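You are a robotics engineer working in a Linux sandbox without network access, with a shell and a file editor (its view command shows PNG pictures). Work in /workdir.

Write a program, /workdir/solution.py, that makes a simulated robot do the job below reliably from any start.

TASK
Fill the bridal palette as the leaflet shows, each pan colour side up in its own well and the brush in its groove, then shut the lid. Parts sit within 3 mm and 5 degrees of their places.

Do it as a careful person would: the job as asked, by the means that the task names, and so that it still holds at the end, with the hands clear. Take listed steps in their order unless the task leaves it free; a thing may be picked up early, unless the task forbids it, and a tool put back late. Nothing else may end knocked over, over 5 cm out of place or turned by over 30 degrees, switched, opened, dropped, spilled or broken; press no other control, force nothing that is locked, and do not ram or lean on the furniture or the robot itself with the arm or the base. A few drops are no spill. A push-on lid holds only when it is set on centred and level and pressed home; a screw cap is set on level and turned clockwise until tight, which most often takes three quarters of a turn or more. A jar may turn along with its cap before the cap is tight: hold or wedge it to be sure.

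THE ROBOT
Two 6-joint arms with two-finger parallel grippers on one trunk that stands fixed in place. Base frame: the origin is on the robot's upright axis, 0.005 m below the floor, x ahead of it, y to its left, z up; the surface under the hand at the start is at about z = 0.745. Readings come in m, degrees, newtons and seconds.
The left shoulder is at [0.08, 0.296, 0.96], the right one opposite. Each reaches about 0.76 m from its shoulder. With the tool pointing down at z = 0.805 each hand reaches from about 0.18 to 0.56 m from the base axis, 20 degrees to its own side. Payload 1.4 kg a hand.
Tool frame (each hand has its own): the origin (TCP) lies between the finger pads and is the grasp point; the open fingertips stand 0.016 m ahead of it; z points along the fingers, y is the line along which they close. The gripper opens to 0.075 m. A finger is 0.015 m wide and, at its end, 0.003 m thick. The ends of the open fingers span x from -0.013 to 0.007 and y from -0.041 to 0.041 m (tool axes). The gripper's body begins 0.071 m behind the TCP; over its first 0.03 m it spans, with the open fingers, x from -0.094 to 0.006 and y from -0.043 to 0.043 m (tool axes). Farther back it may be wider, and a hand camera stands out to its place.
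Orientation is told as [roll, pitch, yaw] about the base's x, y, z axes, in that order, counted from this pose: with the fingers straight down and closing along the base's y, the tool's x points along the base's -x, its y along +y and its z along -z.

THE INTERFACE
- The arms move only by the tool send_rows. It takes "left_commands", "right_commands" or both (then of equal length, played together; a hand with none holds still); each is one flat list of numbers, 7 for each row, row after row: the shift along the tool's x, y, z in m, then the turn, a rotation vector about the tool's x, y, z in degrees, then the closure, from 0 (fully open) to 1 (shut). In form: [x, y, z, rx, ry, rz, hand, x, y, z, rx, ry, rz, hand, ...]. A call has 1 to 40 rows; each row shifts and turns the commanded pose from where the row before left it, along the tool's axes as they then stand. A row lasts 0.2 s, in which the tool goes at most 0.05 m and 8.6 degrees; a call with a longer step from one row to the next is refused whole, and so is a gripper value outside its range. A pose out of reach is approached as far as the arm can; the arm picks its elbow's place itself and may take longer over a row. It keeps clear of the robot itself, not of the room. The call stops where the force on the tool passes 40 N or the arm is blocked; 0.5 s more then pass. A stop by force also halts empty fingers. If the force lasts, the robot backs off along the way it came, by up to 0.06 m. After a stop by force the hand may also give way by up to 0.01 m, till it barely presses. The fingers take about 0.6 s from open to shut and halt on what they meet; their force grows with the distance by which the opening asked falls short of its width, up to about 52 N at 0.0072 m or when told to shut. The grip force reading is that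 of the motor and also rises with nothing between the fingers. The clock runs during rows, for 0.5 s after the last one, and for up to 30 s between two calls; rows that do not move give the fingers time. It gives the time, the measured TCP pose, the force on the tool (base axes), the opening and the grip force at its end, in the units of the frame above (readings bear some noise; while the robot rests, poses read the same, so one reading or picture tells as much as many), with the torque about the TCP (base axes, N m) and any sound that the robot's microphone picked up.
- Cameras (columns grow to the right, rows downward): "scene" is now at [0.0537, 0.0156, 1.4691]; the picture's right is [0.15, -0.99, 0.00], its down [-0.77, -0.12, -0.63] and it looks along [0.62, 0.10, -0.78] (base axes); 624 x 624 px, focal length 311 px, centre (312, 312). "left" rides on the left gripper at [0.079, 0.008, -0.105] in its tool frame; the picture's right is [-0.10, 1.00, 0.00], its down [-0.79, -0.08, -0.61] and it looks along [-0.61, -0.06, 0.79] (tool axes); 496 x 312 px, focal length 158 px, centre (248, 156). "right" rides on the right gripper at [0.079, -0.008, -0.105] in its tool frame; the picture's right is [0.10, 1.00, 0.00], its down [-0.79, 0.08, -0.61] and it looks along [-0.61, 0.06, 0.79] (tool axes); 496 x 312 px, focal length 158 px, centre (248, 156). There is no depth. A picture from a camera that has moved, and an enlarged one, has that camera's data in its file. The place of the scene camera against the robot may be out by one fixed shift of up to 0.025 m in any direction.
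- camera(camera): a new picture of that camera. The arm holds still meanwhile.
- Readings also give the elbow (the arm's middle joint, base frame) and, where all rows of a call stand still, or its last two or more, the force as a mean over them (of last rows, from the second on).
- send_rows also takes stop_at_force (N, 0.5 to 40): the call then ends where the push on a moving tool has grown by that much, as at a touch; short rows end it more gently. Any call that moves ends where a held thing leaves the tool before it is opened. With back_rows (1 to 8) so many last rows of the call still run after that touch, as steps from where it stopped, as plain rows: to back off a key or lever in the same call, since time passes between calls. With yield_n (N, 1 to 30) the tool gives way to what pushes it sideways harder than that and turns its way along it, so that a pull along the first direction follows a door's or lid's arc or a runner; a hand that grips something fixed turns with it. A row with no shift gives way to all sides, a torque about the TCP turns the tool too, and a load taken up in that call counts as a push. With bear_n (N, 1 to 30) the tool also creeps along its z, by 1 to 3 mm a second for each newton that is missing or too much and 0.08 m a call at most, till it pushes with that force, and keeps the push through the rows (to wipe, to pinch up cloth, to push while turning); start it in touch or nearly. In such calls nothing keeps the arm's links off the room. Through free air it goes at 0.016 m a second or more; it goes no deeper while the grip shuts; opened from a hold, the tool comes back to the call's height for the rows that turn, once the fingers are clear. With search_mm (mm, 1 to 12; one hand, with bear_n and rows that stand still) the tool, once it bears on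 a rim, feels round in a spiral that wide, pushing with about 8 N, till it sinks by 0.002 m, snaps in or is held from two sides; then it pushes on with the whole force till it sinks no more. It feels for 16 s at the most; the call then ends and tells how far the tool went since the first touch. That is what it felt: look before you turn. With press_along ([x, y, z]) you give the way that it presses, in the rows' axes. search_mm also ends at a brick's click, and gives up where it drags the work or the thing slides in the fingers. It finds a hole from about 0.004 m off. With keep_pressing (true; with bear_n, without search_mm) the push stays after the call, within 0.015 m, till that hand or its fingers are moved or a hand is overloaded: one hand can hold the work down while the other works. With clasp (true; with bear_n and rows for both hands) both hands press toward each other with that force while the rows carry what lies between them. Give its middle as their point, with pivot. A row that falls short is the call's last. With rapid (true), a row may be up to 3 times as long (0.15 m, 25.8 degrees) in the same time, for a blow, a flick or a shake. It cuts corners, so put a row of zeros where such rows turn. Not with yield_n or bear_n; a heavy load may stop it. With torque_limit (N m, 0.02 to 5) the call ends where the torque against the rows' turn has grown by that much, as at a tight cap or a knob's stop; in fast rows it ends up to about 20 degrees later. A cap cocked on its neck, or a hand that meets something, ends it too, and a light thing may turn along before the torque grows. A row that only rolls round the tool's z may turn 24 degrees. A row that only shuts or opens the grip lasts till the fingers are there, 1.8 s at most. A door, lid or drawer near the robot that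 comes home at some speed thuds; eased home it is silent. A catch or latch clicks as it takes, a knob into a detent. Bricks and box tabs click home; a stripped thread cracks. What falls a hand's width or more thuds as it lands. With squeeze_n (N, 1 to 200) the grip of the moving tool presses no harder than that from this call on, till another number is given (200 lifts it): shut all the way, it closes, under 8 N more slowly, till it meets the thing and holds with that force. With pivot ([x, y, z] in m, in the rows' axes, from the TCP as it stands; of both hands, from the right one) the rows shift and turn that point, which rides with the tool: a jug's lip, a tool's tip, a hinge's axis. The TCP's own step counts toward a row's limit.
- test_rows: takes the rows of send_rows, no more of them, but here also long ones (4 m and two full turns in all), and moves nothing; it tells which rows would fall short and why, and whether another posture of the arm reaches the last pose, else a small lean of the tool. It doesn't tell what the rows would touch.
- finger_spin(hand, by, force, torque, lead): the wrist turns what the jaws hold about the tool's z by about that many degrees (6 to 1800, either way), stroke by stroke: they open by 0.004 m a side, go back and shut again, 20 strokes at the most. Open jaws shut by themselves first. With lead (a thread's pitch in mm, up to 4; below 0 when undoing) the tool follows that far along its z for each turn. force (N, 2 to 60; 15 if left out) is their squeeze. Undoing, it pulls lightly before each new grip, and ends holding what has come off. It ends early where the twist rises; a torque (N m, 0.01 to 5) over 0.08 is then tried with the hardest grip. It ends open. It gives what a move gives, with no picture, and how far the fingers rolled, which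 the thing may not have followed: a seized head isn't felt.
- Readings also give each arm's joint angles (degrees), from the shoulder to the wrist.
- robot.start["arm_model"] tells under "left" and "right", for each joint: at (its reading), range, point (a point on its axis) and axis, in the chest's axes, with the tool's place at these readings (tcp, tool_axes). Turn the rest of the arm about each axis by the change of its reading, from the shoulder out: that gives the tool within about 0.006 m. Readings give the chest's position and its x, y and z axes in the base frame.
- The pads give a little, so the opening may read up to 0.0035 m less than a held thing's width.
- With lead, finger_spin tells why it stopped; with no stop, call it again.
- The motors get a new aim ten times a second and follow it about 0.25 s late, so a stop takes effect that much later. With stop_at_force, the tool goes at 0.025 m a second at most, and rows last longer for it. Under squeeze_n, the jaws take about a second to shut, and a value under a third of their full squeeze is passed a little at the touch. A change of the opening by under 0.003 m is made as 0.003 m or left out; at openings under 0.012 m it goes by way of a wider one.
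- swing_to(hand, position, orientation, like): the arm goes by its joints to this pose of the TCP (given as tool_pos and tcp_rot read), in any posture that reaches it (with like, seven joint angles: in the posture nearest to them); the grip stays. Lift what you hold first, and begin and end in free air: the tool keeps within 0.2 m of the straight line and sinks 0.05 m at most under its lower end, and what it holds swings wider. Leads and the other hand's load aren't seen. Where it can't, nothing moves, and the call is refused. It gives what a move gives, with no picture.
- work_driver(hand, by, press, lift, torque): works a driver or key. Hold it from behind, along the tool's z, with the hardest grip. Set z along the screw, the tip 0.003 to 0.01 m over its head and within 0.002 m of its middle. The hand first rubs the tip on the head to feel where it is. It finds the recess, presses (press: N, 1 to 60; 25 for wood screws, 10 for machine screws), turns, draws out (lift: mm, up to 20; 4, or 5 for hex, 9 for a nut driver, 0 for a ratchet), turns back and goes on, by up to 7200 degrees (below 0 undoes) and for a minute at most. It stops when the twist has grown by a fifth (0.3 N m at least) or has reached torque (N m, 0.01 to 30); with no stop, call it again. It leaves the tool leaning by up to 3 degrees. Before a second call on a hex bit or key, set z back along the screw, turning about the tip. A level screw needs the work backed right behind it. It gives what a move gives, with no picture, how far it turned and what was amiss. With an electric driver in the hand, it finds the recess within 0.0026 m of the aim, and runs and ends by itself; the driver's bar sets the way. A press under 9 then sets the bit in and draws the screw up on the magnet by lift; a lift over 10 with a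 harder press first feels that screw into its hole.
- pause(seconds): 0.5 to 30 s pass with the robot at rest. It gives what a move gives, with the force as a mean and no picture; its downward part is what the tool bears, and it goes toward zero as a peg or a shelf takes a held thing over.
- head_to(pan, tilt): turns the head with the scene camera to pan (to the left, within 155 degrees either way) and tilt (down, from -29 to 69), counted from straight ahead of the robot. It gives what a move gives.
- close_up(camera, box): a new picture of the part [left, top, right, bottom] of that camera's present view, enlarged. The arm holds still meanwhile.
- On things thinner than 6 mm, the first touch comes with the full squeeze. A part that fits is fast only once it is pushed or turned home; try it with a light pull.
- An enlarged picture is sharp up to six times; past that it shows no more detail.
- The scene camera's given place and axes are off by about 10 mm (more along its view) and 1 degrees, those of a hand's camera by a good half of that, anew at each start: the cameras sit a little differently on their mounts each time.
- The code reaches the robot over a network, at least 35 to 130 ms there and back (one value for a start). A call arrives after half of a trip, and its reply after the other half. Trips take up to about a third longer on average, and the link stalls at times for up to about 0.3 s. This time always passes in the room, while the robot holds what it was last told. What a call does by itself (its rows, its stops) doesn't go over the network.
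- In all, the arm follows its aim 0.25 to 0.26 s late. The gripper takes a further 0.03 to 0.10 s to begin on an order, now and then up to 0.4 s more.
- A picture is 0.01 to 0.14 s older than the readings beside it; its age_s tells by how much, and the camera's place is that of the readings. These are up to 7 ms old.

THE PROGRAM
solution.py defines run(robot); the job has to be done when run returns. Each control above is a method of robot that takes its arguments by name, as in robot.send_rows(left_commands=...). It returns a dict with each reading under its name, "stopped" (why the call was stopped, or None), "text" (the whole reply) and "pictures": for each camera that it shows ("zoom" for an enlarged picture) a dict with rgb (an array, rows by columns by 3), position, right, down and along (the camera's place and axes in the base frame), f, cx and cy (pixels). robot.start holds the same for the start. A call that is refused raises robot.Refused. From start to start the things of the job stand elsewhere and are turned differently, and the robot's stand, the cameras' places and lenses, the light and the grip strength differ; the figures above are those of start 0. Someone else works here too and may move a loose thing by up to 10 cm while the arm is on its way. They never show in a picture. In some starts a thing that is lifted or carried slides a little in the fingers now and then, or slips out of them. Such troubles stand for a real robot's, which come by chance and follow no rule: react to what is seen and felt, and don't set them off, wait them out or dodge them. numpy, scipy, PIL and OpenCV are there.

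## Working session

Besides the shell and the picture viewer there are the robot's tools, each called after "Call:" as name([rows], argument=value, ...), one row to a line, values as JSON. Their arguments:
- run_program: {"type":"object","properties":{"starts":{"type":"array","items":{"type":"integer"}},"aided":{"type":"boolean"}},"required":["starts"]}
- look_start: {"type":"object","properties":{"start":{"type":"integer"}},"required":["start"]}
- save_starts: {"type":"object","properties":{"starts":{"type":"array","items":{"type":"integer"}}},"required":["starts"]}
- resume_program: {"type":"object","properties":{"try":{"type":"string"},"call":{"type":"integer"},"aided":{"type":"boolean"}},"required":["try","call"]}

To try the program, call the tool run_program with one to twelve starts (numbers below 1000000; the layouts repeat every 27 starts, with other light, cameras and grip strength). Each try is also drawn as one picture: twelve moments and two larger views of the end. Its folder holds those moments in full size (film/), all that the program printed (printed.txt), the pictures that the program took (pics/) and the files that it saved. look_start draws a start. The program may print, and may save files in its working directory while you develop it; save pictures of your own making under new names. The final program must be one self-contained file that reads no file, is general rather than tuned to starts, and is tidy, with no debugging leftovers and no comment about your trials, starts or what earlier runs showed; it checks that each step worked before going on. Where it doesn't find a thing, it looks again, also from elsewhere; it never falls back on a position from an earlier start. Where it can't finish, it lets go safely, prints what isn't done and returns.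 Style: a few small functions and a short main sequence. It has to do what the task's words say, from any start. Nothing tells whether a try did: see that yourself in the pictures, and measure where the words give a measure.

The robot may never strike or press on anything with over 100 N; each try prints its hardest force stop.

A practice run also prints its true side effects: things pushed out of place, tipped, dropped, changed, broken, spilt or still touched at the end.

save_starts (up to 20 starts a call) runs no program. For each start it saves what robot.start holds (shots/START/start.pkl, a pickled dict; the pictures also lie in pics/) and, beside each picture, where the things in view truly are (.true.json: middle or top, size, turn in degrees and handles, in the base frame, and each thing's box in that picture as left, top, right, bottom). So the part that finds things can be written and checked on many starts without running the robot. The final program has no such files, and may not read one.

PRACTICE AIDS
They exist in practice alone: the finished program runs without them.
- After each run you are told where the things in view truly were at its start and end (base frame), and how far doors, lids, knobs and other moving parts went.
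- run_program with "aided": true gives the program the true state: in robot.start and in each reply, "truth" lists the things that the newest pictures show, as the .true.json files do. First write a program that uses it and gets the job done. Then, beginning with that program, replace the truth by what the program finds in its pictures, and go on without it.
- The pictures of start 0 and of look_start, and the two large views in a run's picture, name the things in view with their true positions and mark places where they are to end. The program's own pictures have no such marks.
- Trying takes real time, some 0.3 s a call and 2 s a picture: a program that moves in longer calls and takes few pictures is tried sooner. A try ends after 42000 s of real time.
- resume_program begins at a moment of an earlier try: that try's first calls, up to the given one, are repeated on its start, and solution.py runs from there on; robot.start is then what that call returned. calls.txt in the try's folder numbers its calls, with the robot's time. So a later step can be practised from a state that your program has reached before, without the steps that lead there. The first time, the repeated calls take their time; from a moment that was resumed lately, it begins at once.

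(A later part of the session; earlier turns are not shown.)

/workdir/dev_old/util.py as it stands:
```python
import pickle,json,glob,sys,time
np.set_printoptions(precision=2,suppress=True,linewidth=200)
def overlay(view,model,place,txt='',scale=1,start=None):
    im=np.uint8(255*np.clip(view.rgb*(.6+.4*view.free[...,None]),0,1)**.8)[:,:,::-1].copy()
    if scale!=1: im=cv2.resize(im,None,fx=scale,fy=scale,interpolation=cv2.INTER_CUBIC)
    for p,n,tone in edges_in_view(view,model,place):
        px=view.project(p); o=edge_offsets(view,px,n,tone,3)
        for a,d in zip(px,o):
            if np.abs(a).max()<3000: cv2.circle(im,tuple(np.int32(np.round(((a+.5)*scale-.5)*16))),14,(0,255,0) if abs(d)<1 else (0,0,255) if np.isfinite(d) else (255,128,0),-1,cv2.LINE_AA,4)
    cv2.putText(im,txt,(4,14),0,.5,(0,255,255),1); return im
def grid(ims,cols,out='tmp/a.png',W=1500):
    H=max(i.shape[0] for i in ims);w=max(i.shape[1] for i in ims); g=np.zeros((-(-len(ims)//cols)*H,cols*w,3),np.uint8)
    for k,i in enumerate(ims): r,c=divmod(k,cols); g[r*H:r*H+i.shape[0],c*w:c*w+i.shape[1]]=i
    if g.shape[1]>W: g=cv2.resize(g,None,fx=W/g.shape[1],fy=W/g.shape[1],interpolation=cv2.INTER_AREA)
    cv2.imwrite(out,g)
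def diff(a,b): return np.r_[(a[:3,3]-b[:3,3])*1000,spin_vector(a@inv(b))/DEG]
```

```bash
cd /workdir && wc -l dev/*.py && cat mk.sh
```

```text
   86 dev/a_geom.py
  324 dev/c_vision.py
  238 dev/d_arm.py
  243 dev/e_scene.py
   35 dev/exp1.py
   30 dev/exp2.py
   49 dev/exp3.py
   49 dev/exp4.py
   97 dev/f_plan.py
  175 dev/g_parts.py
  166 dev/h_palette.py
   83 dev/i_main.py
   41 dev/kin.py
   27 dev/util.py
  105 dev/z_debug.py
 1748 total
#!/bin/sh
# builds the dev version of solution.py (with tracing); "mk.sh final" builds the clean one
cd /workdir; cat dev/[a-y]_*.py > solution.py
[ "$1" = final ] || cat dev/util.py dev/z_debug.py >> solution.py
python3 -c "import ast;ast.parse(open('solution.py').read())"
```

```bash
cd /workdir && cat dev/a_geom.py dev/c_vision.py
```

```text
"""Fills the bridal palette as its leaflet shows and shuts the lid.

The scene camera finds the things. Each grip and each fit is then steered by the hand's own camera,
which measures the part against the fingers and against its well. Lengths are in m, poses are 4x4.
"""
import itertools
from collections import Counter
from contextlib import suppress

import cv2
import numpy as np
from numpy.linalg import inv, norm
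from scipy.spatial.transform import Rotation

MM = 0.001
DEG = np.pi / 180
UP = np.array([0.0, 0.0, 1.0])
DOWNWARD = np.diag([-1.0, 1.0, -1.0])


class Trouble(Exception):
    """A step did not work and has to be begun anew."""


# ---------------------------------------------------------------- poses

def pose(point=(0, 0, 0), axes=None):
    result = np.eye(4)
    result[:3, 3] = point
    if axes is not None:
        result[:3, :3] = axes
    return result


def spin(vector):
    return cv2.Rodrigues(np.asarray(vector, float))[0]


def spin_vector(axes):
    return Rotation.from_matrix(axes[:3, :3]).as_rotvec()


def level(point, yaw):
    return pose(point, spin(UP * yaw))


def heading(place):
    return np.arctan2(-place[0, 1], place[1, 1])


def slope(place):
    return np.arccos(np.clip(place[2, 2], -1, 1))


def wrap(angle, period=2 * np.pi):
    return (angle + period / 2) % period - period / 2


def carry(place, points):
    """Points given in the frame of a pose, or of each of many poses, as they lie outside it."""
    shift = place[..., None, :3, 3] if place.ndim > 2 else place[:3, 3]
    return np.asarray(points) @ np.swapaxes(place[..., :3, :3], -1, -2) + shift


def lattice(*axes):
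    return np.array(list(itertools.product(*axes)), float)


def raised(place, height):
    return pose(UP * height) @ place


def blend(start, end, share):
    turn = spin(spin_vector(end[:3, :3] @ start[:3, :3].T) * share)
    return pose(start[:3, 3] + share * (end[:3, 3] - start[:3, 3]), turn @ start[:3, :3])


def step_count(start, end, stride, turn):
    step = inv(start) @ end
    return int(max(norm(step[:3, 3]) / stride, norm(spin_vector(step)) / turn)) + 1


def hand_pose(point, yaw, lean, bank=0.0):
    """Fingers at a point, leaning from straight down toward the direction yaw, and sideways by bank."""
    return pose(point, spin(UP * yaw) @ spin([bank, 0, 0]) @ spin([0, -lean, 0]) @ DOWNWARD)


# ---------------------------------------------------------------- the things

# The leaflet: the parts in the order of its steps, and their places in mm from the middle of the palette's top,
# with x toward the square wells and y toward the hinge. The brush's bristles point along x.
LEAFLET = {"brown": (12, 38), "orange": (-30, 38), "gold": (-72, 38),
           "purple": (12, -4), "blue": (-30, -4), "green": (-72, -4),
           "cream": (65.2, -6), "pink": (65.2, 38), "brush": (0.4, -48)}
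SQUARES = ("cream", "pink")
# Hue and its spread in degrees, least and most saturation, in a picture that is balanced on the table's wood.
WOOD = np.array([0.76, 0.58, 0.36])
COLOURS = {"brown": (15, 10, 0.3, 0.68), "orange": (19, 8, 0.68, 1), "gold": (37, 11, 0.7, 1),
           "purple": (300, 24, 0.3, 1), "blue": (230, 22, 0.28, 1), "green": (115, 30, 0.3, 1),
           "cream": (39, 12, 0.2, 0.45), "pink": (351, 13, 0.33, 0.8), "brush": (352, 13, 0.4, 1),
           "lid": (358, 25, 0.15, 1), "wood": (32, 9, 0.38, 0.85), "felt": (25, 40, 0.05, 0.36)}
PALETTE = np.array([98, 66, 16]) * MM        # half length, half width, height
HINGE, LID_LENGTH, LID_THICKNESS, LID_OPEN = 68.5 * MM, 134 * MM, 11 * MM, 135 * DEG
WELL_DEPTH, PART_HEIGHT, BOARD_HEIGHT = 6 * MM, 12 * MM, 8 * MM
HANDLE = np.array([[-66, -57, -46, 10, 36], [4.6, 5.6, 6.1, 6.1, 5.9]]) * MM       # the brush's radius along its length


def half_width(name):
    return (6 if name == "brush" else 18 if name in SQUARES else 16) * MM


def stand(name):
    """How high a part's origin (a pan's top, the brush's axis) lies over what it rests on."""
    return PART_HEIGHT / 2 if name == "brush" else PART_HEIGHT


def seat(name):
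    return pose((*np.array(LEAFLET[name]) * MM, stand(name) - WELL_DEPTH))


def symmetries(name):
    count = 1 if name == "brush" else 4 if name in SQUARES else 36
    return np.array([level((0, 0, 0), 2 * np.pi * k / count) for k in range(count)])


def body(name, margin=0.0):
    """Points whose hull is the part."""
    if name == "brush":
        return lattice((-1, 1), (-1, 1), (-1, 1)) * (np.array([66, 6, 6]) * MM + margin)
    half = half_width(name) + margin
    top = lattice((-half, half), (-half, half), (0,)) if name in SQUARES else circle(half, 16)[0]
    return np.vstack([top, top - UP * PART_HEIGHT])


def base_body(margin=0.0):
    return lattice((-1, 1), (-1, 1), (-1, 0)) * (PALETTE + (margin, margin, 0))


def lid_pose(angle):
    """The lid in the palette's frame: its origin is on the hinge, and when shut it lies along -y."""
    return pose((0, HINGE, 0), spin([-angle, 0, 0]))


def lid_body(margin=0.0):
    return lattice((-PALETTE[0] - margin, PALETTE[0] + margin), (0, -LID_LENGTH - 4 * margin), (0, LID_THICKNESS + margin))


def circle(radius, count=48):
    """Points of an outline and the way it runs there, anticlockwise."""
    angles = (np.arange(count) + 0.5) * 2 * np.pi / count
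    outward = np.c_[np.cos(angles), np.sin(angles), 0 * angles]
    return radius * outward, np.cross(UP, outward)


def rectangle(half_x, half_y, count=48):
    outward = np.repeat([[1.0, 0, 0], [0, 1, 0], [-1, 0, 0], [0, -1, 0]], count // 4, axis=0)
    along = np.cross(UP, outward)
    return (outward + along * np.tile(np.linspace(-0.88, 0.88, count // 4), 4)[:, None]) * (half_x, half_y, 0), along


def pan_ring(name, margin, count=48):
    half = half_width(name) + margin
    return rectangle(half, half, count) if name in SQUARES else circle(half, count)


def powder_outline(name, count):
    return pan_ring(name, (-1.0 if name in SQUARES else -0.75) * MM, count)


def handle_outline(eye):
    """The border of the brush's coloured handle as seen from the eye."""
    toward = np.array([0, *eye[1:]]) / norm(eye[1:])
    across = np.cross(toward, (1, 0, 0))
    lengths, arc = np.linspace(-63, 33, 28), np.linspace(-1, 1, 9)
    grazing = np.arccos(6 * MM / norm(eye[1:]))
    runs = [(lengths, -grazing + 0 * lengths), (lengths[::-1], grazing + 0 * lengths), (36 + 0 * arc, arc),
            (-66 + 0 * arc, np.pi + arc if eye[0] < HANDLE[0, 0] else -arc)]
    lines = [np.outer(x * MM, (1, 0, 0)) + np.interp(x * MM, *HANDLE)[:, None]
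             * (np.outer(np.cos(angle), toward) + np.outer(np.sin(angle), across)) for x, angle in runs]
    along = np.vstack([np.diff(line, axis=0) for line in lines])
    return np.vstack([(line[1:] + line[:-1]) / 2 for line in lines]), along / norm(along, axis=1)[:, None]


def part_model(name):
    """A model tells for an eye in its own frame the edges in view: (points, directions, tone on their left)."""
    if name == "brush":
        return lambda eye: [(*handle_outline(eye), name)]
    return lambda eye: [(*powder_outline(name, 96), name)]


def floor_outline(name, eye):
    """The border of what shows of an empty well's bright floor."""
    middle = seat(name)[:3, 3] * (1, 1, 0)
    order = np.inf if name in SQUARES else 2
    rim, floor = (0.75 * MM, 0.0), (-0.9 * MM, 0.4 * MM - WELL_DEPTH)
    edges = []
    for (margin, height), (other_margin, other_height) in ((rim, floor), (floor, rim)):
        points, along = pan_ring(name, margin, 40)
        points = points + middle + UP * height
        through = eye + (points - eye) * (other_height - eye[2]) / (height - eye[2])
        shown = norm((through - middle)[:, :2], order, axis=1) < half_width(name) + other_margin - 0.3 * MM
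        edges.append((points[shown], along[shown], "bright"))
    return edges


def palette_model(filled):
    """The palette with the parts that are in it, given with their poses in its frame."""
    def model(eye):
        points, along = rectangle(*PALETTE[:2], 120)
        facing = np.sum(np.cross(along, UP) * (eye - points), axis=1) > 0
        clear = ~facing & (along[:, 0] > -0.5)
        edges = [(points[clear], -along[clear], "bright")]
        for name in list(LEAFLET)[:-1]:
            if name in filled:
                points, along = powder_outline(name, 32)
                edges.append((carry(filled[name], points), along @ filled[name][:3, :3].T, name))
            else:
                edges += floor_outline(name, eye)
        return edges
    return model


# ---------------------------------------------------------------- seeing

def camera_pose(picture):
    axes = np.column_stack([picture[key] for key in ("right", "down", "along")])
    return pose(picture["position"], Rotation.from_matrix(axes).as_matrix())


class View:
    """A picture with its camera's pose."""

    def __init__(self, picture, place, gains=1.0):
        self.rgb = cv2.GaussianBlur(np.float32(np.asarray(picture["rgb"]) / 255 * gains), (0, 0), 0.7)
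        self.place, self.focus = place, picture["f"]
        self.centre = np.array([picture["cx"], picture["cy"]]) - 0.5
        self.free = np.zeros(self.rgb.shape[:2], np.float32)
        self.free[3:-3, 3:-3] = 1

    def project(self, points):
        local = carry(inv(self.place), points)
        return self.centre + self.focus * local[..., :2] / np.maximum(local[..., 2:], 0.01)

    def eye(self, place):
        return carry(inv(place), self.place[:3, 3])

    def cover(self, points):
        """Rules out the part of the picture that a convex body hides."""
        hull = cv2.convexHull(np.int32(np.round(self.project(points))))
        cv2.fillConvexPoly(self.free, hull, 0)


class Camera:
    def __init__(self, robot, name):
        self.robot, self.name = robot, name
        self.whole = robot.start["pictures"][name]
        colours = View(self.whole, pose()).rgb
        rows, columns = colours.shape[:2]
        colours = colours[rows // 3:, :] if name == "scene" else colours[:rows // 2, columns // 5:-columns // 5]
        self.gains = WOOD / np.median(colours[likeness(colours, "wood") > 0.5], axis=0)

    def view(self, place, points):
        """A new picture, enlarged to the points, with the camera at that pose."""
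        pixels = View(self.whole, place).project(points)
        size = np.array(np.shape(self.whole["rgb"])[1::-1])
        low, high = np.clip([pixels.min(axis=0), pixels.max(axis=0)], 0, size)
        half = size / 2 * np.clip(np.max((high - low) / size), 1 / 7, 0.95)
        middle = np.clip((low + high) / 2, half, size - half)
        box = [int(value) for value in (*(middle - half), *(middle + half))]
        return View(self.robot.close_up(camera=self.name, box=box)["pictures"]["zoom"], place, self.gains)


def sample(image, pixels):
    grid = np.float32(pixels).reshape(-1, pixels.shape[-2], 2)
    return cv2.remap(image, grid, None, cv2.INTER_LINEAR).reshape(pixels.shape[:-1] + image.shape[2:])


def disc(radius):
    return cv2.getStructuringElement(cv2.MORPH_ELLIPSE, (2 * radius + 1, 2 * radius + 1))


def likeness(rgb, tone, slack=0.0):
    """From 0 to 1, how well colours match one of COLOURS."""
    hsv = cv2.cvtColor(np.float32(rgb).reshape(1, -1, 3), cv2.COLOR_RGB2HSV).reshape(rgb.shape)
    hue, spread, least, most = COLOURS[tone]
    return (np.clip((spread - np.abs(wrap(hsv[..., 0] - hue, 360))) / 4 + 0.5 + slack, 0, 1)
            * np.clip(np.minimum(hsv[..., 1] - least, most + 0.04 - hsv[..., 1]) / 0.08 + 0.5 + slack, 0, 1))


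def resemblance(rgb, own):
    """From 0 to 1, how well colours pass for a given one in more or less light."""
    ratios = np.log((rgb + 0.06) / (own + 0.06))
    return np.exp(-(ratios.mean(axis=-1) / 0.6) ** 2 - ratios.var(axis=-1) / 0.15 ** 2)


def edge_strength(inner, outer, tone):
    """How clearly the colours on the two sides of a line tell an edge of that tone."""
    scale = np.maximum(norm(inner, axis=-1), norm(outer, axis=-1)) + 0.05
    if tone == "bright":
        return np.maximum((inner - outer).sum(-1), 0) / 1.7 / scale
    return likeness(inner, tone, 0.5) * (1 - 0.5 * likeness(outer, tone)) * norm(inner - outer, axis=-1) / scale


def edges_in_view(view, model, place):
    """The model's edges at that pose: their points, the outward normals in the picture, and their tones."""
    for points, along, tone in model(view.eye(place)):
        if len(points):
            run = view.project(carry(place, points + along * 1e-4)) - view.project(carry(place, points))
            yield carry(place, points), run[:, ::-1] * (-1, 1) / (norm(run, axis=1)[:, None] + 1e-12), tone


def seek(view, model, place, span, depths=(0,)):
    """Shifts the model across the line of sight to where its edges show best."""
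    sight = place[:3, 3] - view.place[:3, 3]
    across = np.cross(sight, view.place[:3, 1])
    axes = np.array([axis / norm(axis) for axis in (across, np.cross(sight, across), sight)])
    steps = np.linspace(-span, span, 25)
    shifts = lattice(steps, steps, depths) @ axes
    reach = max(2.0, 0.09 * span * view.focus / norm(sight))
    score = np.zeros(len(shifts))
    for points, normals, tone in edges_in_view(view, model, place):
        pixels, normals = view.project(points[::2] + shifts[:, None]), normals[::2] * reach
        strength = edge_strength(sample(view.rgb, pixels - normals), sample(view.rgb, pixels + normals), tone)
        score += (np.minimum(strength, 0.5 if tone == "bright" else 0.15) * sample(view.free, pixels)).sum(axis=1)
    return pose(shifts[np.argmax(score * (1 - 0.1 * norm(shifts, axis=1) / span))]) @ place


def edge_offsets(view, pixels, normals, tone, reach):
    """How far along each normal the true edge lies, in pixels; NaN where none shows.

    The cream powder looks much like its steel rim, so there the first edge from within counts, however faint.
    """
    rim = int(np.ptp(pixels, axis=0).max() / 30) if tone == "cream" else 0
    steps = np.arange(-reach - rim - 3, reach + 3.1, 0.5)
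    lines = pixels[:, None] + normals[:, None] * steps[:, None]
    beside = normals[:, None, ::-1] * (1, -1)
    colours = sum(sample(view.rgb, lines + beside * side) for side in (-1.5, 0, 1.5)) / 3
    change = (colours[:, 2:] - colours[:, :-2])[:, 4:-4]
    inner, outer = colours[:, :-10], colours[:, 10:]
    free = sample(view.free, pixels) > 0.5
    if tone == "bright":
        steep = np.maximum(-change.sum(-1), 0) / 1.7
        fitting = edge_strength(inner, outer, tone) / (norm(outer, axis=-1) + 0.05)
        merit = steep * fitting
    else:
        steep = norm(change, axis=-1)
        inside = colours[:, :len(steps) // 2 - 2]
        inside = inside[(likeness(inside, tone, 1.5) > 0.5) & free[:, None]]
        if len(inside) < 20:
            return np.full(len(pixels), np.nan)
        fitting = resemblance(inner, np.median(inside, axis=0))
        if reach < 4 and tone != "brush":
            deepest = inner[:, :1]
            fitting = fitting * np.exp(-(norm(inner - deepest, axis=-1) / (0.15 * norm(deepest, axis=-1) + 0.02)) ** 2)
        merit = steep * fitting * (1 - 0.7 * likeness(outer, tone))
        if tone == "cream":
            faintest = FA * norm(inner[:, :1], axis=-1) + FB * np.percentile(steep, 25)
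            merit = merit * (np.cumsum(np.cumsum(steep > faintest, axis=1) > 0, axis=1) < 7)
    rows = np.arange(len(pixels))
    peak = np.argmax(merit, axis=1)
    shown = (fitting[rows, peak] > 0.25) & ((norm(inner - outer, axis=-1) - 0.04 * norm(inner, axis=-1))[rows, peak] > 0.012)
    for _ in range(3):
        peak = np.clip(peak, 1, steep.shape[1] - 2)
        before, at, after = (steep[rows, peak + k] for k in (-1, 0, 1))
        offsets = steps[peak + 5] + 0.25 * (after - before) / np.maximum(2 * at - before - after, 1e-6)
        peak = peak + np.argmax([before, at, after], axis=0) - 1
    shown &= (at >= before) & (at >= after) & free
    return np.where(shown, offsets, np.nan)


def fit(view, model, start, doubt, reaches=(12, 8, 5, 3, 3, 3)):
    """Fits a model's pose to the picture's edges. Doubt is how far off (m, rad) the start may be.

    Returns the pose and the share of the edges in view that were found where it puts them.
    """
    place, firmness = start, np.repeat(1 / np.array(doubt), 3)
    for reach in reaches:
        groups = list(edges_in_view(view, model, place))
        points, normals = (np.vstack([group[k] for group in groups]) for k in (0, 1))
        offsets = np.concatenate([edge_offsets(view, view.project(p), n, tone, reach) for p, n, tone in groups])
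        in_view = np.sum(sample(view.free, view.project(points)) > 0.5)
        found = np.isfinite(offsets)
        if found.sum() < 12:
            return start, 0.0
        points, normals, offsets = points[found], normals[found], offsets[found]
        pull = np.sum((view.project(points + np.eye(3)[:, None] * 1e-5) - view.project(points)) * normals, -1).T / 1e-5
        slopes = np.c_[pull, np.cross(points - place[:3, 3], pull)]
        back = np.r_[start[:3, 3] - place[:3, 3], spin_vector(start @ inv(place))]
        step = np.zeros(6)
        for width in reach * np.array([1, 0.6, 0.4, 0.3, 0.25]):
            weights = 1 / (1 + ((offsets - slopes @ step) / width) ** 2) ** 2 / (reach / 4) ** 2
            step = np.linalg.solve(slopes.T * weights @ slopes + np.diag(firmness ** 2),
                                   slopes.T * weights @ offsets + firmness ** 2 * back)
        place = pose(place[:3, 3] + step[:3], spin(step[3:]) @ place[:3, :3])
    close = np.abs(offsets - slopes @ step) < np.clip(0.5 * MM * norm(pull, axis=1), 1, 2)
    return place, close.sum() / max(in_view, 40)


def fingertips(view, darkness):
    """The pixels of the two dark fingertips that rise from the picture's lower edge."""
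    dark = np.uint8(view.rgb.max(axis=2) < darkness * np.percentile(view.rgb.max(axis=2), 70))
    solid = cv2.morphologyEx(dark, cv2.MORPH_OPEN, disc(4))
    labels = cv2.connectedComponents(solid)[1]
    tips = []
    for half in np.array_split(labels[-1], 2):
        finger = np.uint8(labels == np.bincount(half, half > 0).argmax())
        rows, columns = np.nonzero(cv2.dilate(finger, disc(8)) & dark)
        tips.append((columns[rows < rows.min() + 4].mean(), rows.min()))
    return np.array(tips)
```

```bash
cd /workdir && cat dev/d_arm.py dev/f_plan.py
```

```text
# ---------------------------------------------------------------- arms

SIDES = {"left": 1, "right": -1}
TIP = pose((6 * MM, 0, 16 * MM))            # the fingertips in the tool frame; hand poses refer to them
WIDEST = 75 * MM
WRIST_TO_TIP = TIP[:3, 3] + (0.044, 0, 0.1662)
UPPER_ARM, FOREARM, ELBOW_KINK, WRIST = 0.264, np.hypot(0.245, 0.06), np.arctan2(0.06, 0.245), 0.0741
JOINT_RANGE = np.array([[-100, -40, 30, -80, -75, -112], [100, 100, 160, 84, 75, 112]]) * DEG
PLAY = np.array([0.34, 1.4, 0.76, 0.67, 0.63, 0.55]) * DEG     # how far friction lets each joint trail its aim
SAG = np.array([0, 0.17, 0.08, 0.05, 0, 0]) * DEG
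STIFFNESS = np.array([80, 80, 80, 10, 10, 10])                 # of the joints, in N m per radian
TRUNK_FRONT, TRUNK_TOP, SHOULDER_RADIUS = 0.169, 0.865, 0.07


def arm_root(side):
    return np.array([0.06, 0.3 * SIDES[side], 0.96])


def forward(side, joints):
    """The hand pose for these joint angles."""
    pitches = np.cumsum(joints[1:4]) - (0, ELBOW_KINK, 0)
    links = np.array([UPPER_ARM, FOREARM, WRIST])
    swing = spin(UP * joints[0])
    wrist = swing @ (0.02 + links @ np.sin(pitches), 0, links @ np.cos(pitches))
    axes = swing @ spin([0, pitches[2], 0]) @ spin([joints[4], 0, 0]) @ spin(UP * joints[5])
    return pose(arm_root(side) + wrist + axes @ WRIST_TO_TIP, axes)


def inverse(side, hands):
    """The joint angles for one hand pose or many; out of reach the elbow comes out straight."""
    x, y, z = np.moveaxis(hands[..., :3, 3] - hands[..., :3, :3] @ WRIST_TO_TIP - arm_root(side), -1, 0)
    swing = np.arctan2(y, x)
    cos, sin = np.cos(swing)[..., None], np.sin(swing)[..., None]
    outward, sideways = cos * hands[..., 0, :] + sin * hands[..., 1, :], cos * hands[..., 1, :] - sin * hands[..., 0, :]
    pitch = np.arctan2(outward[..., 2], hands[..., 2, 2]) % (2 * np.pi)
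    out, up = np.hypot(x, y) - 0.02 - WRIST * np.sin(pitch), z - WRIST * np.cos(pitch)
    bend = np.arccos(np.clip((out ** 2 + up ** 2 - UPPER_ARM ** 2 - FOREARM ** 2) / (2 * UPPER_ARM * FOREARM), -1, 1))
    shoulder = np.arctan2(out, up) - np.arctan2(FOREARM * np.sin(bend), UPPER_ARM + FOREARM * np.cos(bend))
    elbow = bend + ELBOW_KINK
    return np.stack([swing, shoulder, elbow, pitch - shoulder - elbow, -np.arcsin(np.clip(sideways[..., 2], -1, 1)),
                     np.arctan2(sideways[..., 0], sideways[..., 1])], axis=-1)


def finger_points(opening, heights):
    """Corners of both fingers' cross-sections at these distances behind the tips, in the hand's frame."""
    return np.array([[(x, side * (opening / 2 + y), -height) for height in heights
                      for x in np.linspace(0, -14 * MM - 0.8 * height, 3) for y in (0, 3 * MM + 0.28 * height)]
                     for side in (-1, 1)])


BULK = np.vstack([lattice((-100, -50, 0), (-55, 0, 55), (-87,)), lattice((84,), (-20, 20), (-112,)),
                  lattice((98,), (-20, 20), (-130,))]) * MM         # corners of the gripper's body and its camera


class Arm:
    """One arm as its motors read it, driven so as to make up for the friction of its joints."""

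    def __init__(self, robot, side):
        self.robot, self.side = robot, side
        self.heard = ""
        self.note(robot.start)
        self.aim = self.read
        self.trend = np.zeros(6)
        self.closure = 0.0

    def note(self, reply):
        self.heard += str(reply.get("heard", ""))
        self.load = reply[self.side + "_contact_force"][2]
        axes = Rotation.from_euler("xyz", reply[self.side + "_tcp_rot"], degrees=True).as_matrix() @ DOWNWARD
        self.read = pose(reply[self.side + "_tool_pos"], axes) @ TIP
        self.joints = inverse(self.side, self.read)
        self.opening = reply[self.side + "_opening"]

    def send(self, aims, **options):
        """Plays rows through these sets of joint aims, and keeps track of the pose that the motors aim at."""
        tool, rows = self.aim @ inv(TIP), []
        for aim in aims:
            start, end = tool, forward(self.side, aim) @ inv(TIP)
            for share in np.linspace(0, 1, step_count(start, end, 0.048, 8.3 * DEG) + 1)[1:]:
                step = inv(tool) @ blend(start, end, share)
                shift, turn = step[:3, 3].round(4), (spin_vector(step) / DEG).round(2)
                tool = tool @ pose(shift, spin(turn * DEG))
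                rows += [float(value) for value in (*shift, *turn, self.closure)]
        for first in range(0, len(rows), 280):
            reply = self.robot.send_rows(**{self.side + "_commands": rows[first:first + 280]}, **options)
            self.note(reply)
            if reply["stopped"] or "out of reach" in reply["text"]:
                self.aim = self.read
                raise Trouble(f"the {self.side} arm was stopped short")
        self.aim = tool @ TIP

    def drive(self, targets, stride, **options):
        """Goes in straight lines through the targets, each joint led by as much as it trails."""
        here, joints, aims = self.read, self.joints, []
        for target in targets:
            count = step_count(here, target, stride, 6 * DEG)
            shares = np.arange(1, count + 1) / count
            if target is targets[-1]:
                shares = np.r_[shares[:-1], 1 - np.array([0.4, 0.12, 0]) / count]
            for share in shares:
                step = inverse(self.side, blend(here, target, share)) - joints
                joints = joints + step
                self.trend = np.clip(self.trend + np.clip(step / (0.03 * DEG), -1, 1), -1, 1)
                aims.append(joints + self.trend * PLAY - SAG)
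            here = target
        self.send(aims + aims[-1:], **options)

    def renew_aim(self):
        """In free air, sets the motors' aim outright, since a stop leaves it uncertain."""
        tool = self.read @ inv(TIP)
        angles = Rotation.from_matrix(tool[:3, :3] @ DOWNWARD).as_euler("xyz", degrees=True)
        reply = self.robot.swing_to(hand=self.side, position=tool[:3, 3].tolist(), orientation=angles.tolist())
        self.aim, self.trend = self.read, np.zeros(6)
        self.note(reply)

    def bear(self, force):
        """Presses straight down on what the hand touches, with each joint aimed as far off as that bends it."""
        levers = np.array([(forward(self.side, self.joints + step) - forward(self.side, self.joints))[2, 3]
                           for step in np.eye(6) * 1e-5]) / 1e-5
        self.trend = np.zeros(6)
        self.send(np.linspace(inverse(self.side, self.aim), self.joints - SAG - force * levers / STIFFNESS, 6)[1:])

    def spread(self, opening):
        """Sets the opening for the next move."""
        self.closure = float(np.clip(1 - opening / WIDEST, 0, 1))

    def work_fingers(self, opening, **options):
        """Opens or shuts the fingers, with the joints eased first so that the hand stays where it is."""
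        self.trend, eased = np.zeros(6), self.joints - SAG
        self.send([eased])
        self.spread(opening)
        self.send([eased] * 2, **options)


class Hand(Arm):
    """An arm with its camera. Its poses are told in the scene camera's world, to which each look ties it."""

    def __init__(self, robot, side):
        super().__init__(robot, side)
        self.camera = Camera(robot, side)
        self.mount = inv(self.read) @ camera_pose(self.camera.whole)
        self.shift, self.twist = pose(), pose()
        self.corrections = []
        self.holding = None

    @property
    def place(self):
        return self.shift @ self.read @ self.twist

    def correct(self, place):
        self.shift = pose(place[:3, 3] - self.read[:3, 3])
        self.twist = pose(axes=self.read[:3, :3].T @ place[:3, :3])

    def still_holds(self):
        if self.holding and self.opening < 2 * half_width(self.holding[0]) - 6 * MM:
            self.holding = None
        return bool(self.holding)

    def remember(self):
        self.corrections.append(np.r_[self.shift[:3, 3], spin_vector(self.twist)])

    def recall(self, other):
        """Goes back to the usual correction, since the last look may have been at a thing that had been moved."""
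        if self.corrections or other.corrections:
            self.shift = pose(np.median(self.corrections * 2 + other.corrections[:3], axis=0)[:3])
        if self.corrections:
            self.twist = pose(axes=spin(np.median(self.corrections, axis=0)[3:]))

    def as_read(self, places):
        return inv(self.shift) @ places @ inv(self.twist)

    def strain(self, places):
        """A cost of poses that grows as a joint nears the end of its range, or the hand the robot's trunk."""
        joints, corners = inverse(self.side, self.as_read(places)), carry(self.as_read(places), BULK)
        leeway = np.minimum(joints - JOINT_RANGE[0], JOINT_RANGE[1] - joints).min(axis=-1)
        gap = np.minimum(np.maximum(corners[..., 0] - TRUNK_FRONT, corners[..., 2] - TRUNK_TOP),
                         norm((corners - arm_root(self.side))[..., :2], axis=-1) - SHOULDER_RADIUS).min(axis=-1)
        return (np.exp(1 - leeway / (8 * DEG)) + np.exp(3.5 - gap / (6 * MM)) + 0.2 * joints[..., 5] ** 2
                + 100 * ((leeway < -5 * DEG) | (gap < 5 * MM)))

    def over(self, place, height):
        """The pose raised by that height, and drawn toward the shoulder as far as the arm needs it."""
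        inward = (arm_root(self.side) - place[:3, 3]) * (1, 1, 0)
        shares = np.linspace(0, 2 * height, 8)
        places = np.array([pose(UP * height + inward * share) @ place for share in shares])
        return places[np.argmin(self.strain(places) + 40 * shares)]

    def go(self, *places, stride=0.03, **options):
        self.drive([self.as_read(place) for place in places], stride, **options)

    def settle(self, target):
        """Goes to a near target. The joints stick and slip, so that may take a few short moves."""
        lead = np.zeros(3)
        for _ in range(3):
            self.go(pose(lead) @ target, stride=0.004)
            error = (self.place - target)[:3, 3]
            if norm(error * (1, 1, 0.6)) < 1.3 * MM:
                return
            lead -= 0.4 * np.clip(error, -3 * MM, 3 * MM)

    def touch_down(self, target, beyond):
        """Sinks to the target, and on by no more than beyond. Tells whether something bears the hand."""
        for depth in np.arange(4 * MM, beyond + 1 * MM, 4 * MM):
            self.go(raised(target, -depth), stride=0.005)
            if (self.place - target)[2, 3] + depth > 3.5 * MM:
                return True
        return False

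    def park(self):
        rest = self.shift @ hand_pose((0.25, 0.48 * SIDES[self.side], 0.92), 0, 0) @ self.twist
        rise = max(0, 0.9 - self.read[2, 3])
        if norm((rest - self.place)[:3, 3]) > 0.01:
            for way in ([self.over(self.place, rise / 2), self.over(self.place, rise), rest], [rest]):
                with suppress(Trouble):
                    self.go(*way, stride=0.04)
                    break
            self.renew_aim()

    def look(self, points):
        view = self.camera.view(self.place @ self.mount, points)
        for finger in finger_points(self.opening - 1 * MM, (-1 * MM, 70 * MM)):
            view.cover(carry(self.place, finger))
        return view

    def sight_fingers(self):
        """Finds where the camera sits on its mount, from where it sees the open fingertips."""
        for darkness in (0.42, 0.36, 0.5) * 2:
            tips = np.array([(0, side * (self.opening / 2 + 1.2 * MM), 0) for side in (-1, 1)])
            view = self.camera.view(self.mount, tips * 1.6)
            rays = np.c_[(fingertips(view, darkness) - view.centre) / view.focus, (1, 1)] @ self.mount[:3, :3].T
            across = [np.eye(3) - np.outer(ray, ray) / (ray @ ray) for ray in rays]
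            eye = np.linalg.solve(sum(across), across[0] @ tips[0] + across[1] @ tips[1])
            if norm(across[0] @ (eye - tips[0])) < 0.8 * MM and norm(eye - self.mount[:3, 3]) < 25 * MM:
                self.mount[:3, 3] = eye
                return
            self.go(pose((0, -0.04 * SIDES[self.side], -0.01)) @ self.place)


# ---------------------------------------------------------------- choosing grips and ways

ROOMS = np.array([18, 12, 8]) * MM          # by how much the fingers may open wider than a part
RELEASE = 5 * MM
RELAY_COST = 3.0                            # what it is worth to avoid putting a part down on the way


def crowding(relief, places, opening):
    """A cost of hand poses that grows as the fingers, the gripper's body or its camera come near to things."""
    fingers = carry(places, finger_points(opening, np.array([0, 4, 9, 15, 30, 55]) * MM).reshape(-1, 3))
    bulk = carry(places, BULK)
    cost = 4 * np.exp(np.minimum((lookup(relief[-1], bulk) - bulk[..., 2]).max(axis=-1) / (8 * MM), 4))
    for heights, weight in zip(relief, (5, 1.2, 0.4, 0.1)):
        depths = np.clip((lookup(heights, fingers) - fingers[..., 2]) / (3 * MM), 0, 1)
        cost = cost + weight * (0.7 * depths.max(axis=-1) + 0.06 * depths.sum(axis=-1))
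    return cost


def grips(name):
    """Hand poses in the part's frame, by symmetry and kind, and how awkward each kind is."""
    kinds = lattice(*(((0, np.pi), (-0.04, -0.02, -0.005, 0.02)) if name == "brush" else ((0,), (0,))),
                    np.arange(-21, 73, 3) * DEG)
    places = []
    for yaw, along, lean in kinds:
        depth = (3 if name == "brush" else 6 if name in SQUARES else 7) + 14 * min(0, np.sin(lean))
        tip = np.array([4 * np.sin(lean) - 7 * np.cos(lean), 0, -depth]) * MM
        places.append(level((along, 0, 0), yaw) @ hand_pose(tip, 0, lean))
    leans = kinds[:, 2] / DEG
    awkward = np.abs(leans - 15) / 40 + np.maximum(0, -leans) / 8 + np.abs(kinds[:, 1] + 0.005) / 0.05
    return symmetries(name)[:, None] @ np.array(places), awkward


def laying_cost(hand, relief, name, places):
    """A cost of hand poses for laying a part in; under a strong lean the camera sees the wells badly."""
    places = raised(places, 4 * MM)
    lean = np.arccos(np.clip(-places[..., 2, 2], -1, 1))
    return (hand.strain(places) + crowding(relief, places, 2 * half_width(name) + 1 * MM) / 2
            + (np.maximum(0, lean - 24 * DEG) / (6 * DEG)) ** 2)


def best_grip(scene, hands, name, part, relief, relay_cost):
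    """The cost, hand, grip and opening that serve best to take the part and then to lay it in."""
    holds, awkward = grips(name)
    choices = []
    for hand in hands:
        laying = laying_cost(hand, relief, name, scene.palette @ seat(name) @ holds).min(axis=0)
        base = awkward + np.minimum(laying, relay_cost) + hand.strain(part @ holds)
        likely = base < base.min() + 15
        for rank, opening in enumerate(2 * half_width(name) + ROOMS):
            costs = base[likely] + crowding(relief, part @ holds[likely], opening) + 0.4 * rank
            choices.append((costs.min(), hand, holds[likely][np.argmin(costs)], opening))
    return min(choices, key=lambda choice: choice[0])


def relay_pose(scene, hands, hand):
    """Where a hand best puts its part on the bare table, to be taken anew."""
    name, held = hand.holding
    relief, grip = scene.relief(name), inv(held)
    lean = np.clip(np.arctan2(-grip[2, 0], -grip[2, 2]), 0, 38 * DEG)
    drop = carry(hand_pose((0, 0, 0), 0, lean) @ held, body(name))[:, 2].min()
    places = np.array([hand_pose((x, y, scene.table - drop), yaw, lean) for x, y, yaw in
                       lattice(np.arange(0.25, 0.5, 0.025), np.arange(-0.4, 0.41, 0.04), np.arange(0, 360, 20) * DEG)])
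    extent = body(name, 22 * MM).max(axis=0)
    around = carry(places @ held, lattice(np.linspace(-1, 1, 9), np.linspace(-1, 1, 5), (0,)) * extent)
    taken = lookup(relief[2], around) > scene.table + 2 * MM
    costs = (hand.strain(places) + crowding(relief, places, 2 * half_width(name) + ROOMS[0])
             + 2 * taken.any(axis=1) + 30 * taken.mean(axis=1) + norm(places[:, :2, 3] - (0.32, 0), axis=1) / 0.15)
    shortlist = [index for turn in range(18) for index in turn + 18 * np.argsort(costs[turn::18])[:4] if costs[index] < 50]
    best, least = None, np.inf
    for index in sorted(shortlist, key=lambda index: costs[index]):
        if costs[index] < least:
            part = places[index] @ held
            cost = costs[index] + best_grip(scene, hands, name, level(part[:3, 3], heading(part)), relief, 10)[0]
            if cost < least:
                best, least = places[index], cost
    if best is None:
        raise Trouble(f"there is no room to put the {name} down")
    return best


def travel(scene, hand, target):
    """Takes a hand to the target, clear of everything; a part is carried low."""
    name, held = hand.holding or (None, None)
    heights = scene.relief(name)[-1]
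    points = np.vstack([BULK, *finger_points(WIDEST, (0, 0.04)), *([carry(held, body(name))] if name else [])])
    clearance = 12 * MM if name else 40 * MM
    choices = []
    for height, bend in lattice((0.04, 0.06, 0.09, 0.13, 0.17), (0.0, 0.05, -0.04, 0.1)):
        first, last = (hand.over(end, max(0, scene.table + height - end[2, 3])) for end in (hand.place, target))
        halfway = forward(hand.side, (inverse(hand.side, first) + inverse(hand.side, last)) / 2)
        halfway[:3, 3] = (first + last)[:3, 3] / 2 - (bend, 0, 0)
        way = np.array([blend(end, halfway, share) for end in (first, last) for share in np.linspace(0, 1, 12)])
        swept = carry(way, points)
        lack = max(0, clearance - (swept[..., 2] - lookup(heights, swept)).min())
        choices.append((500 * lack + 20 * height + 4 * abs(bend) + max(3, hand.strain(way).max()), first, halfway, last))
    hand.go(*min(choices, key=lambda choice: choice[0])[1:], target)
```

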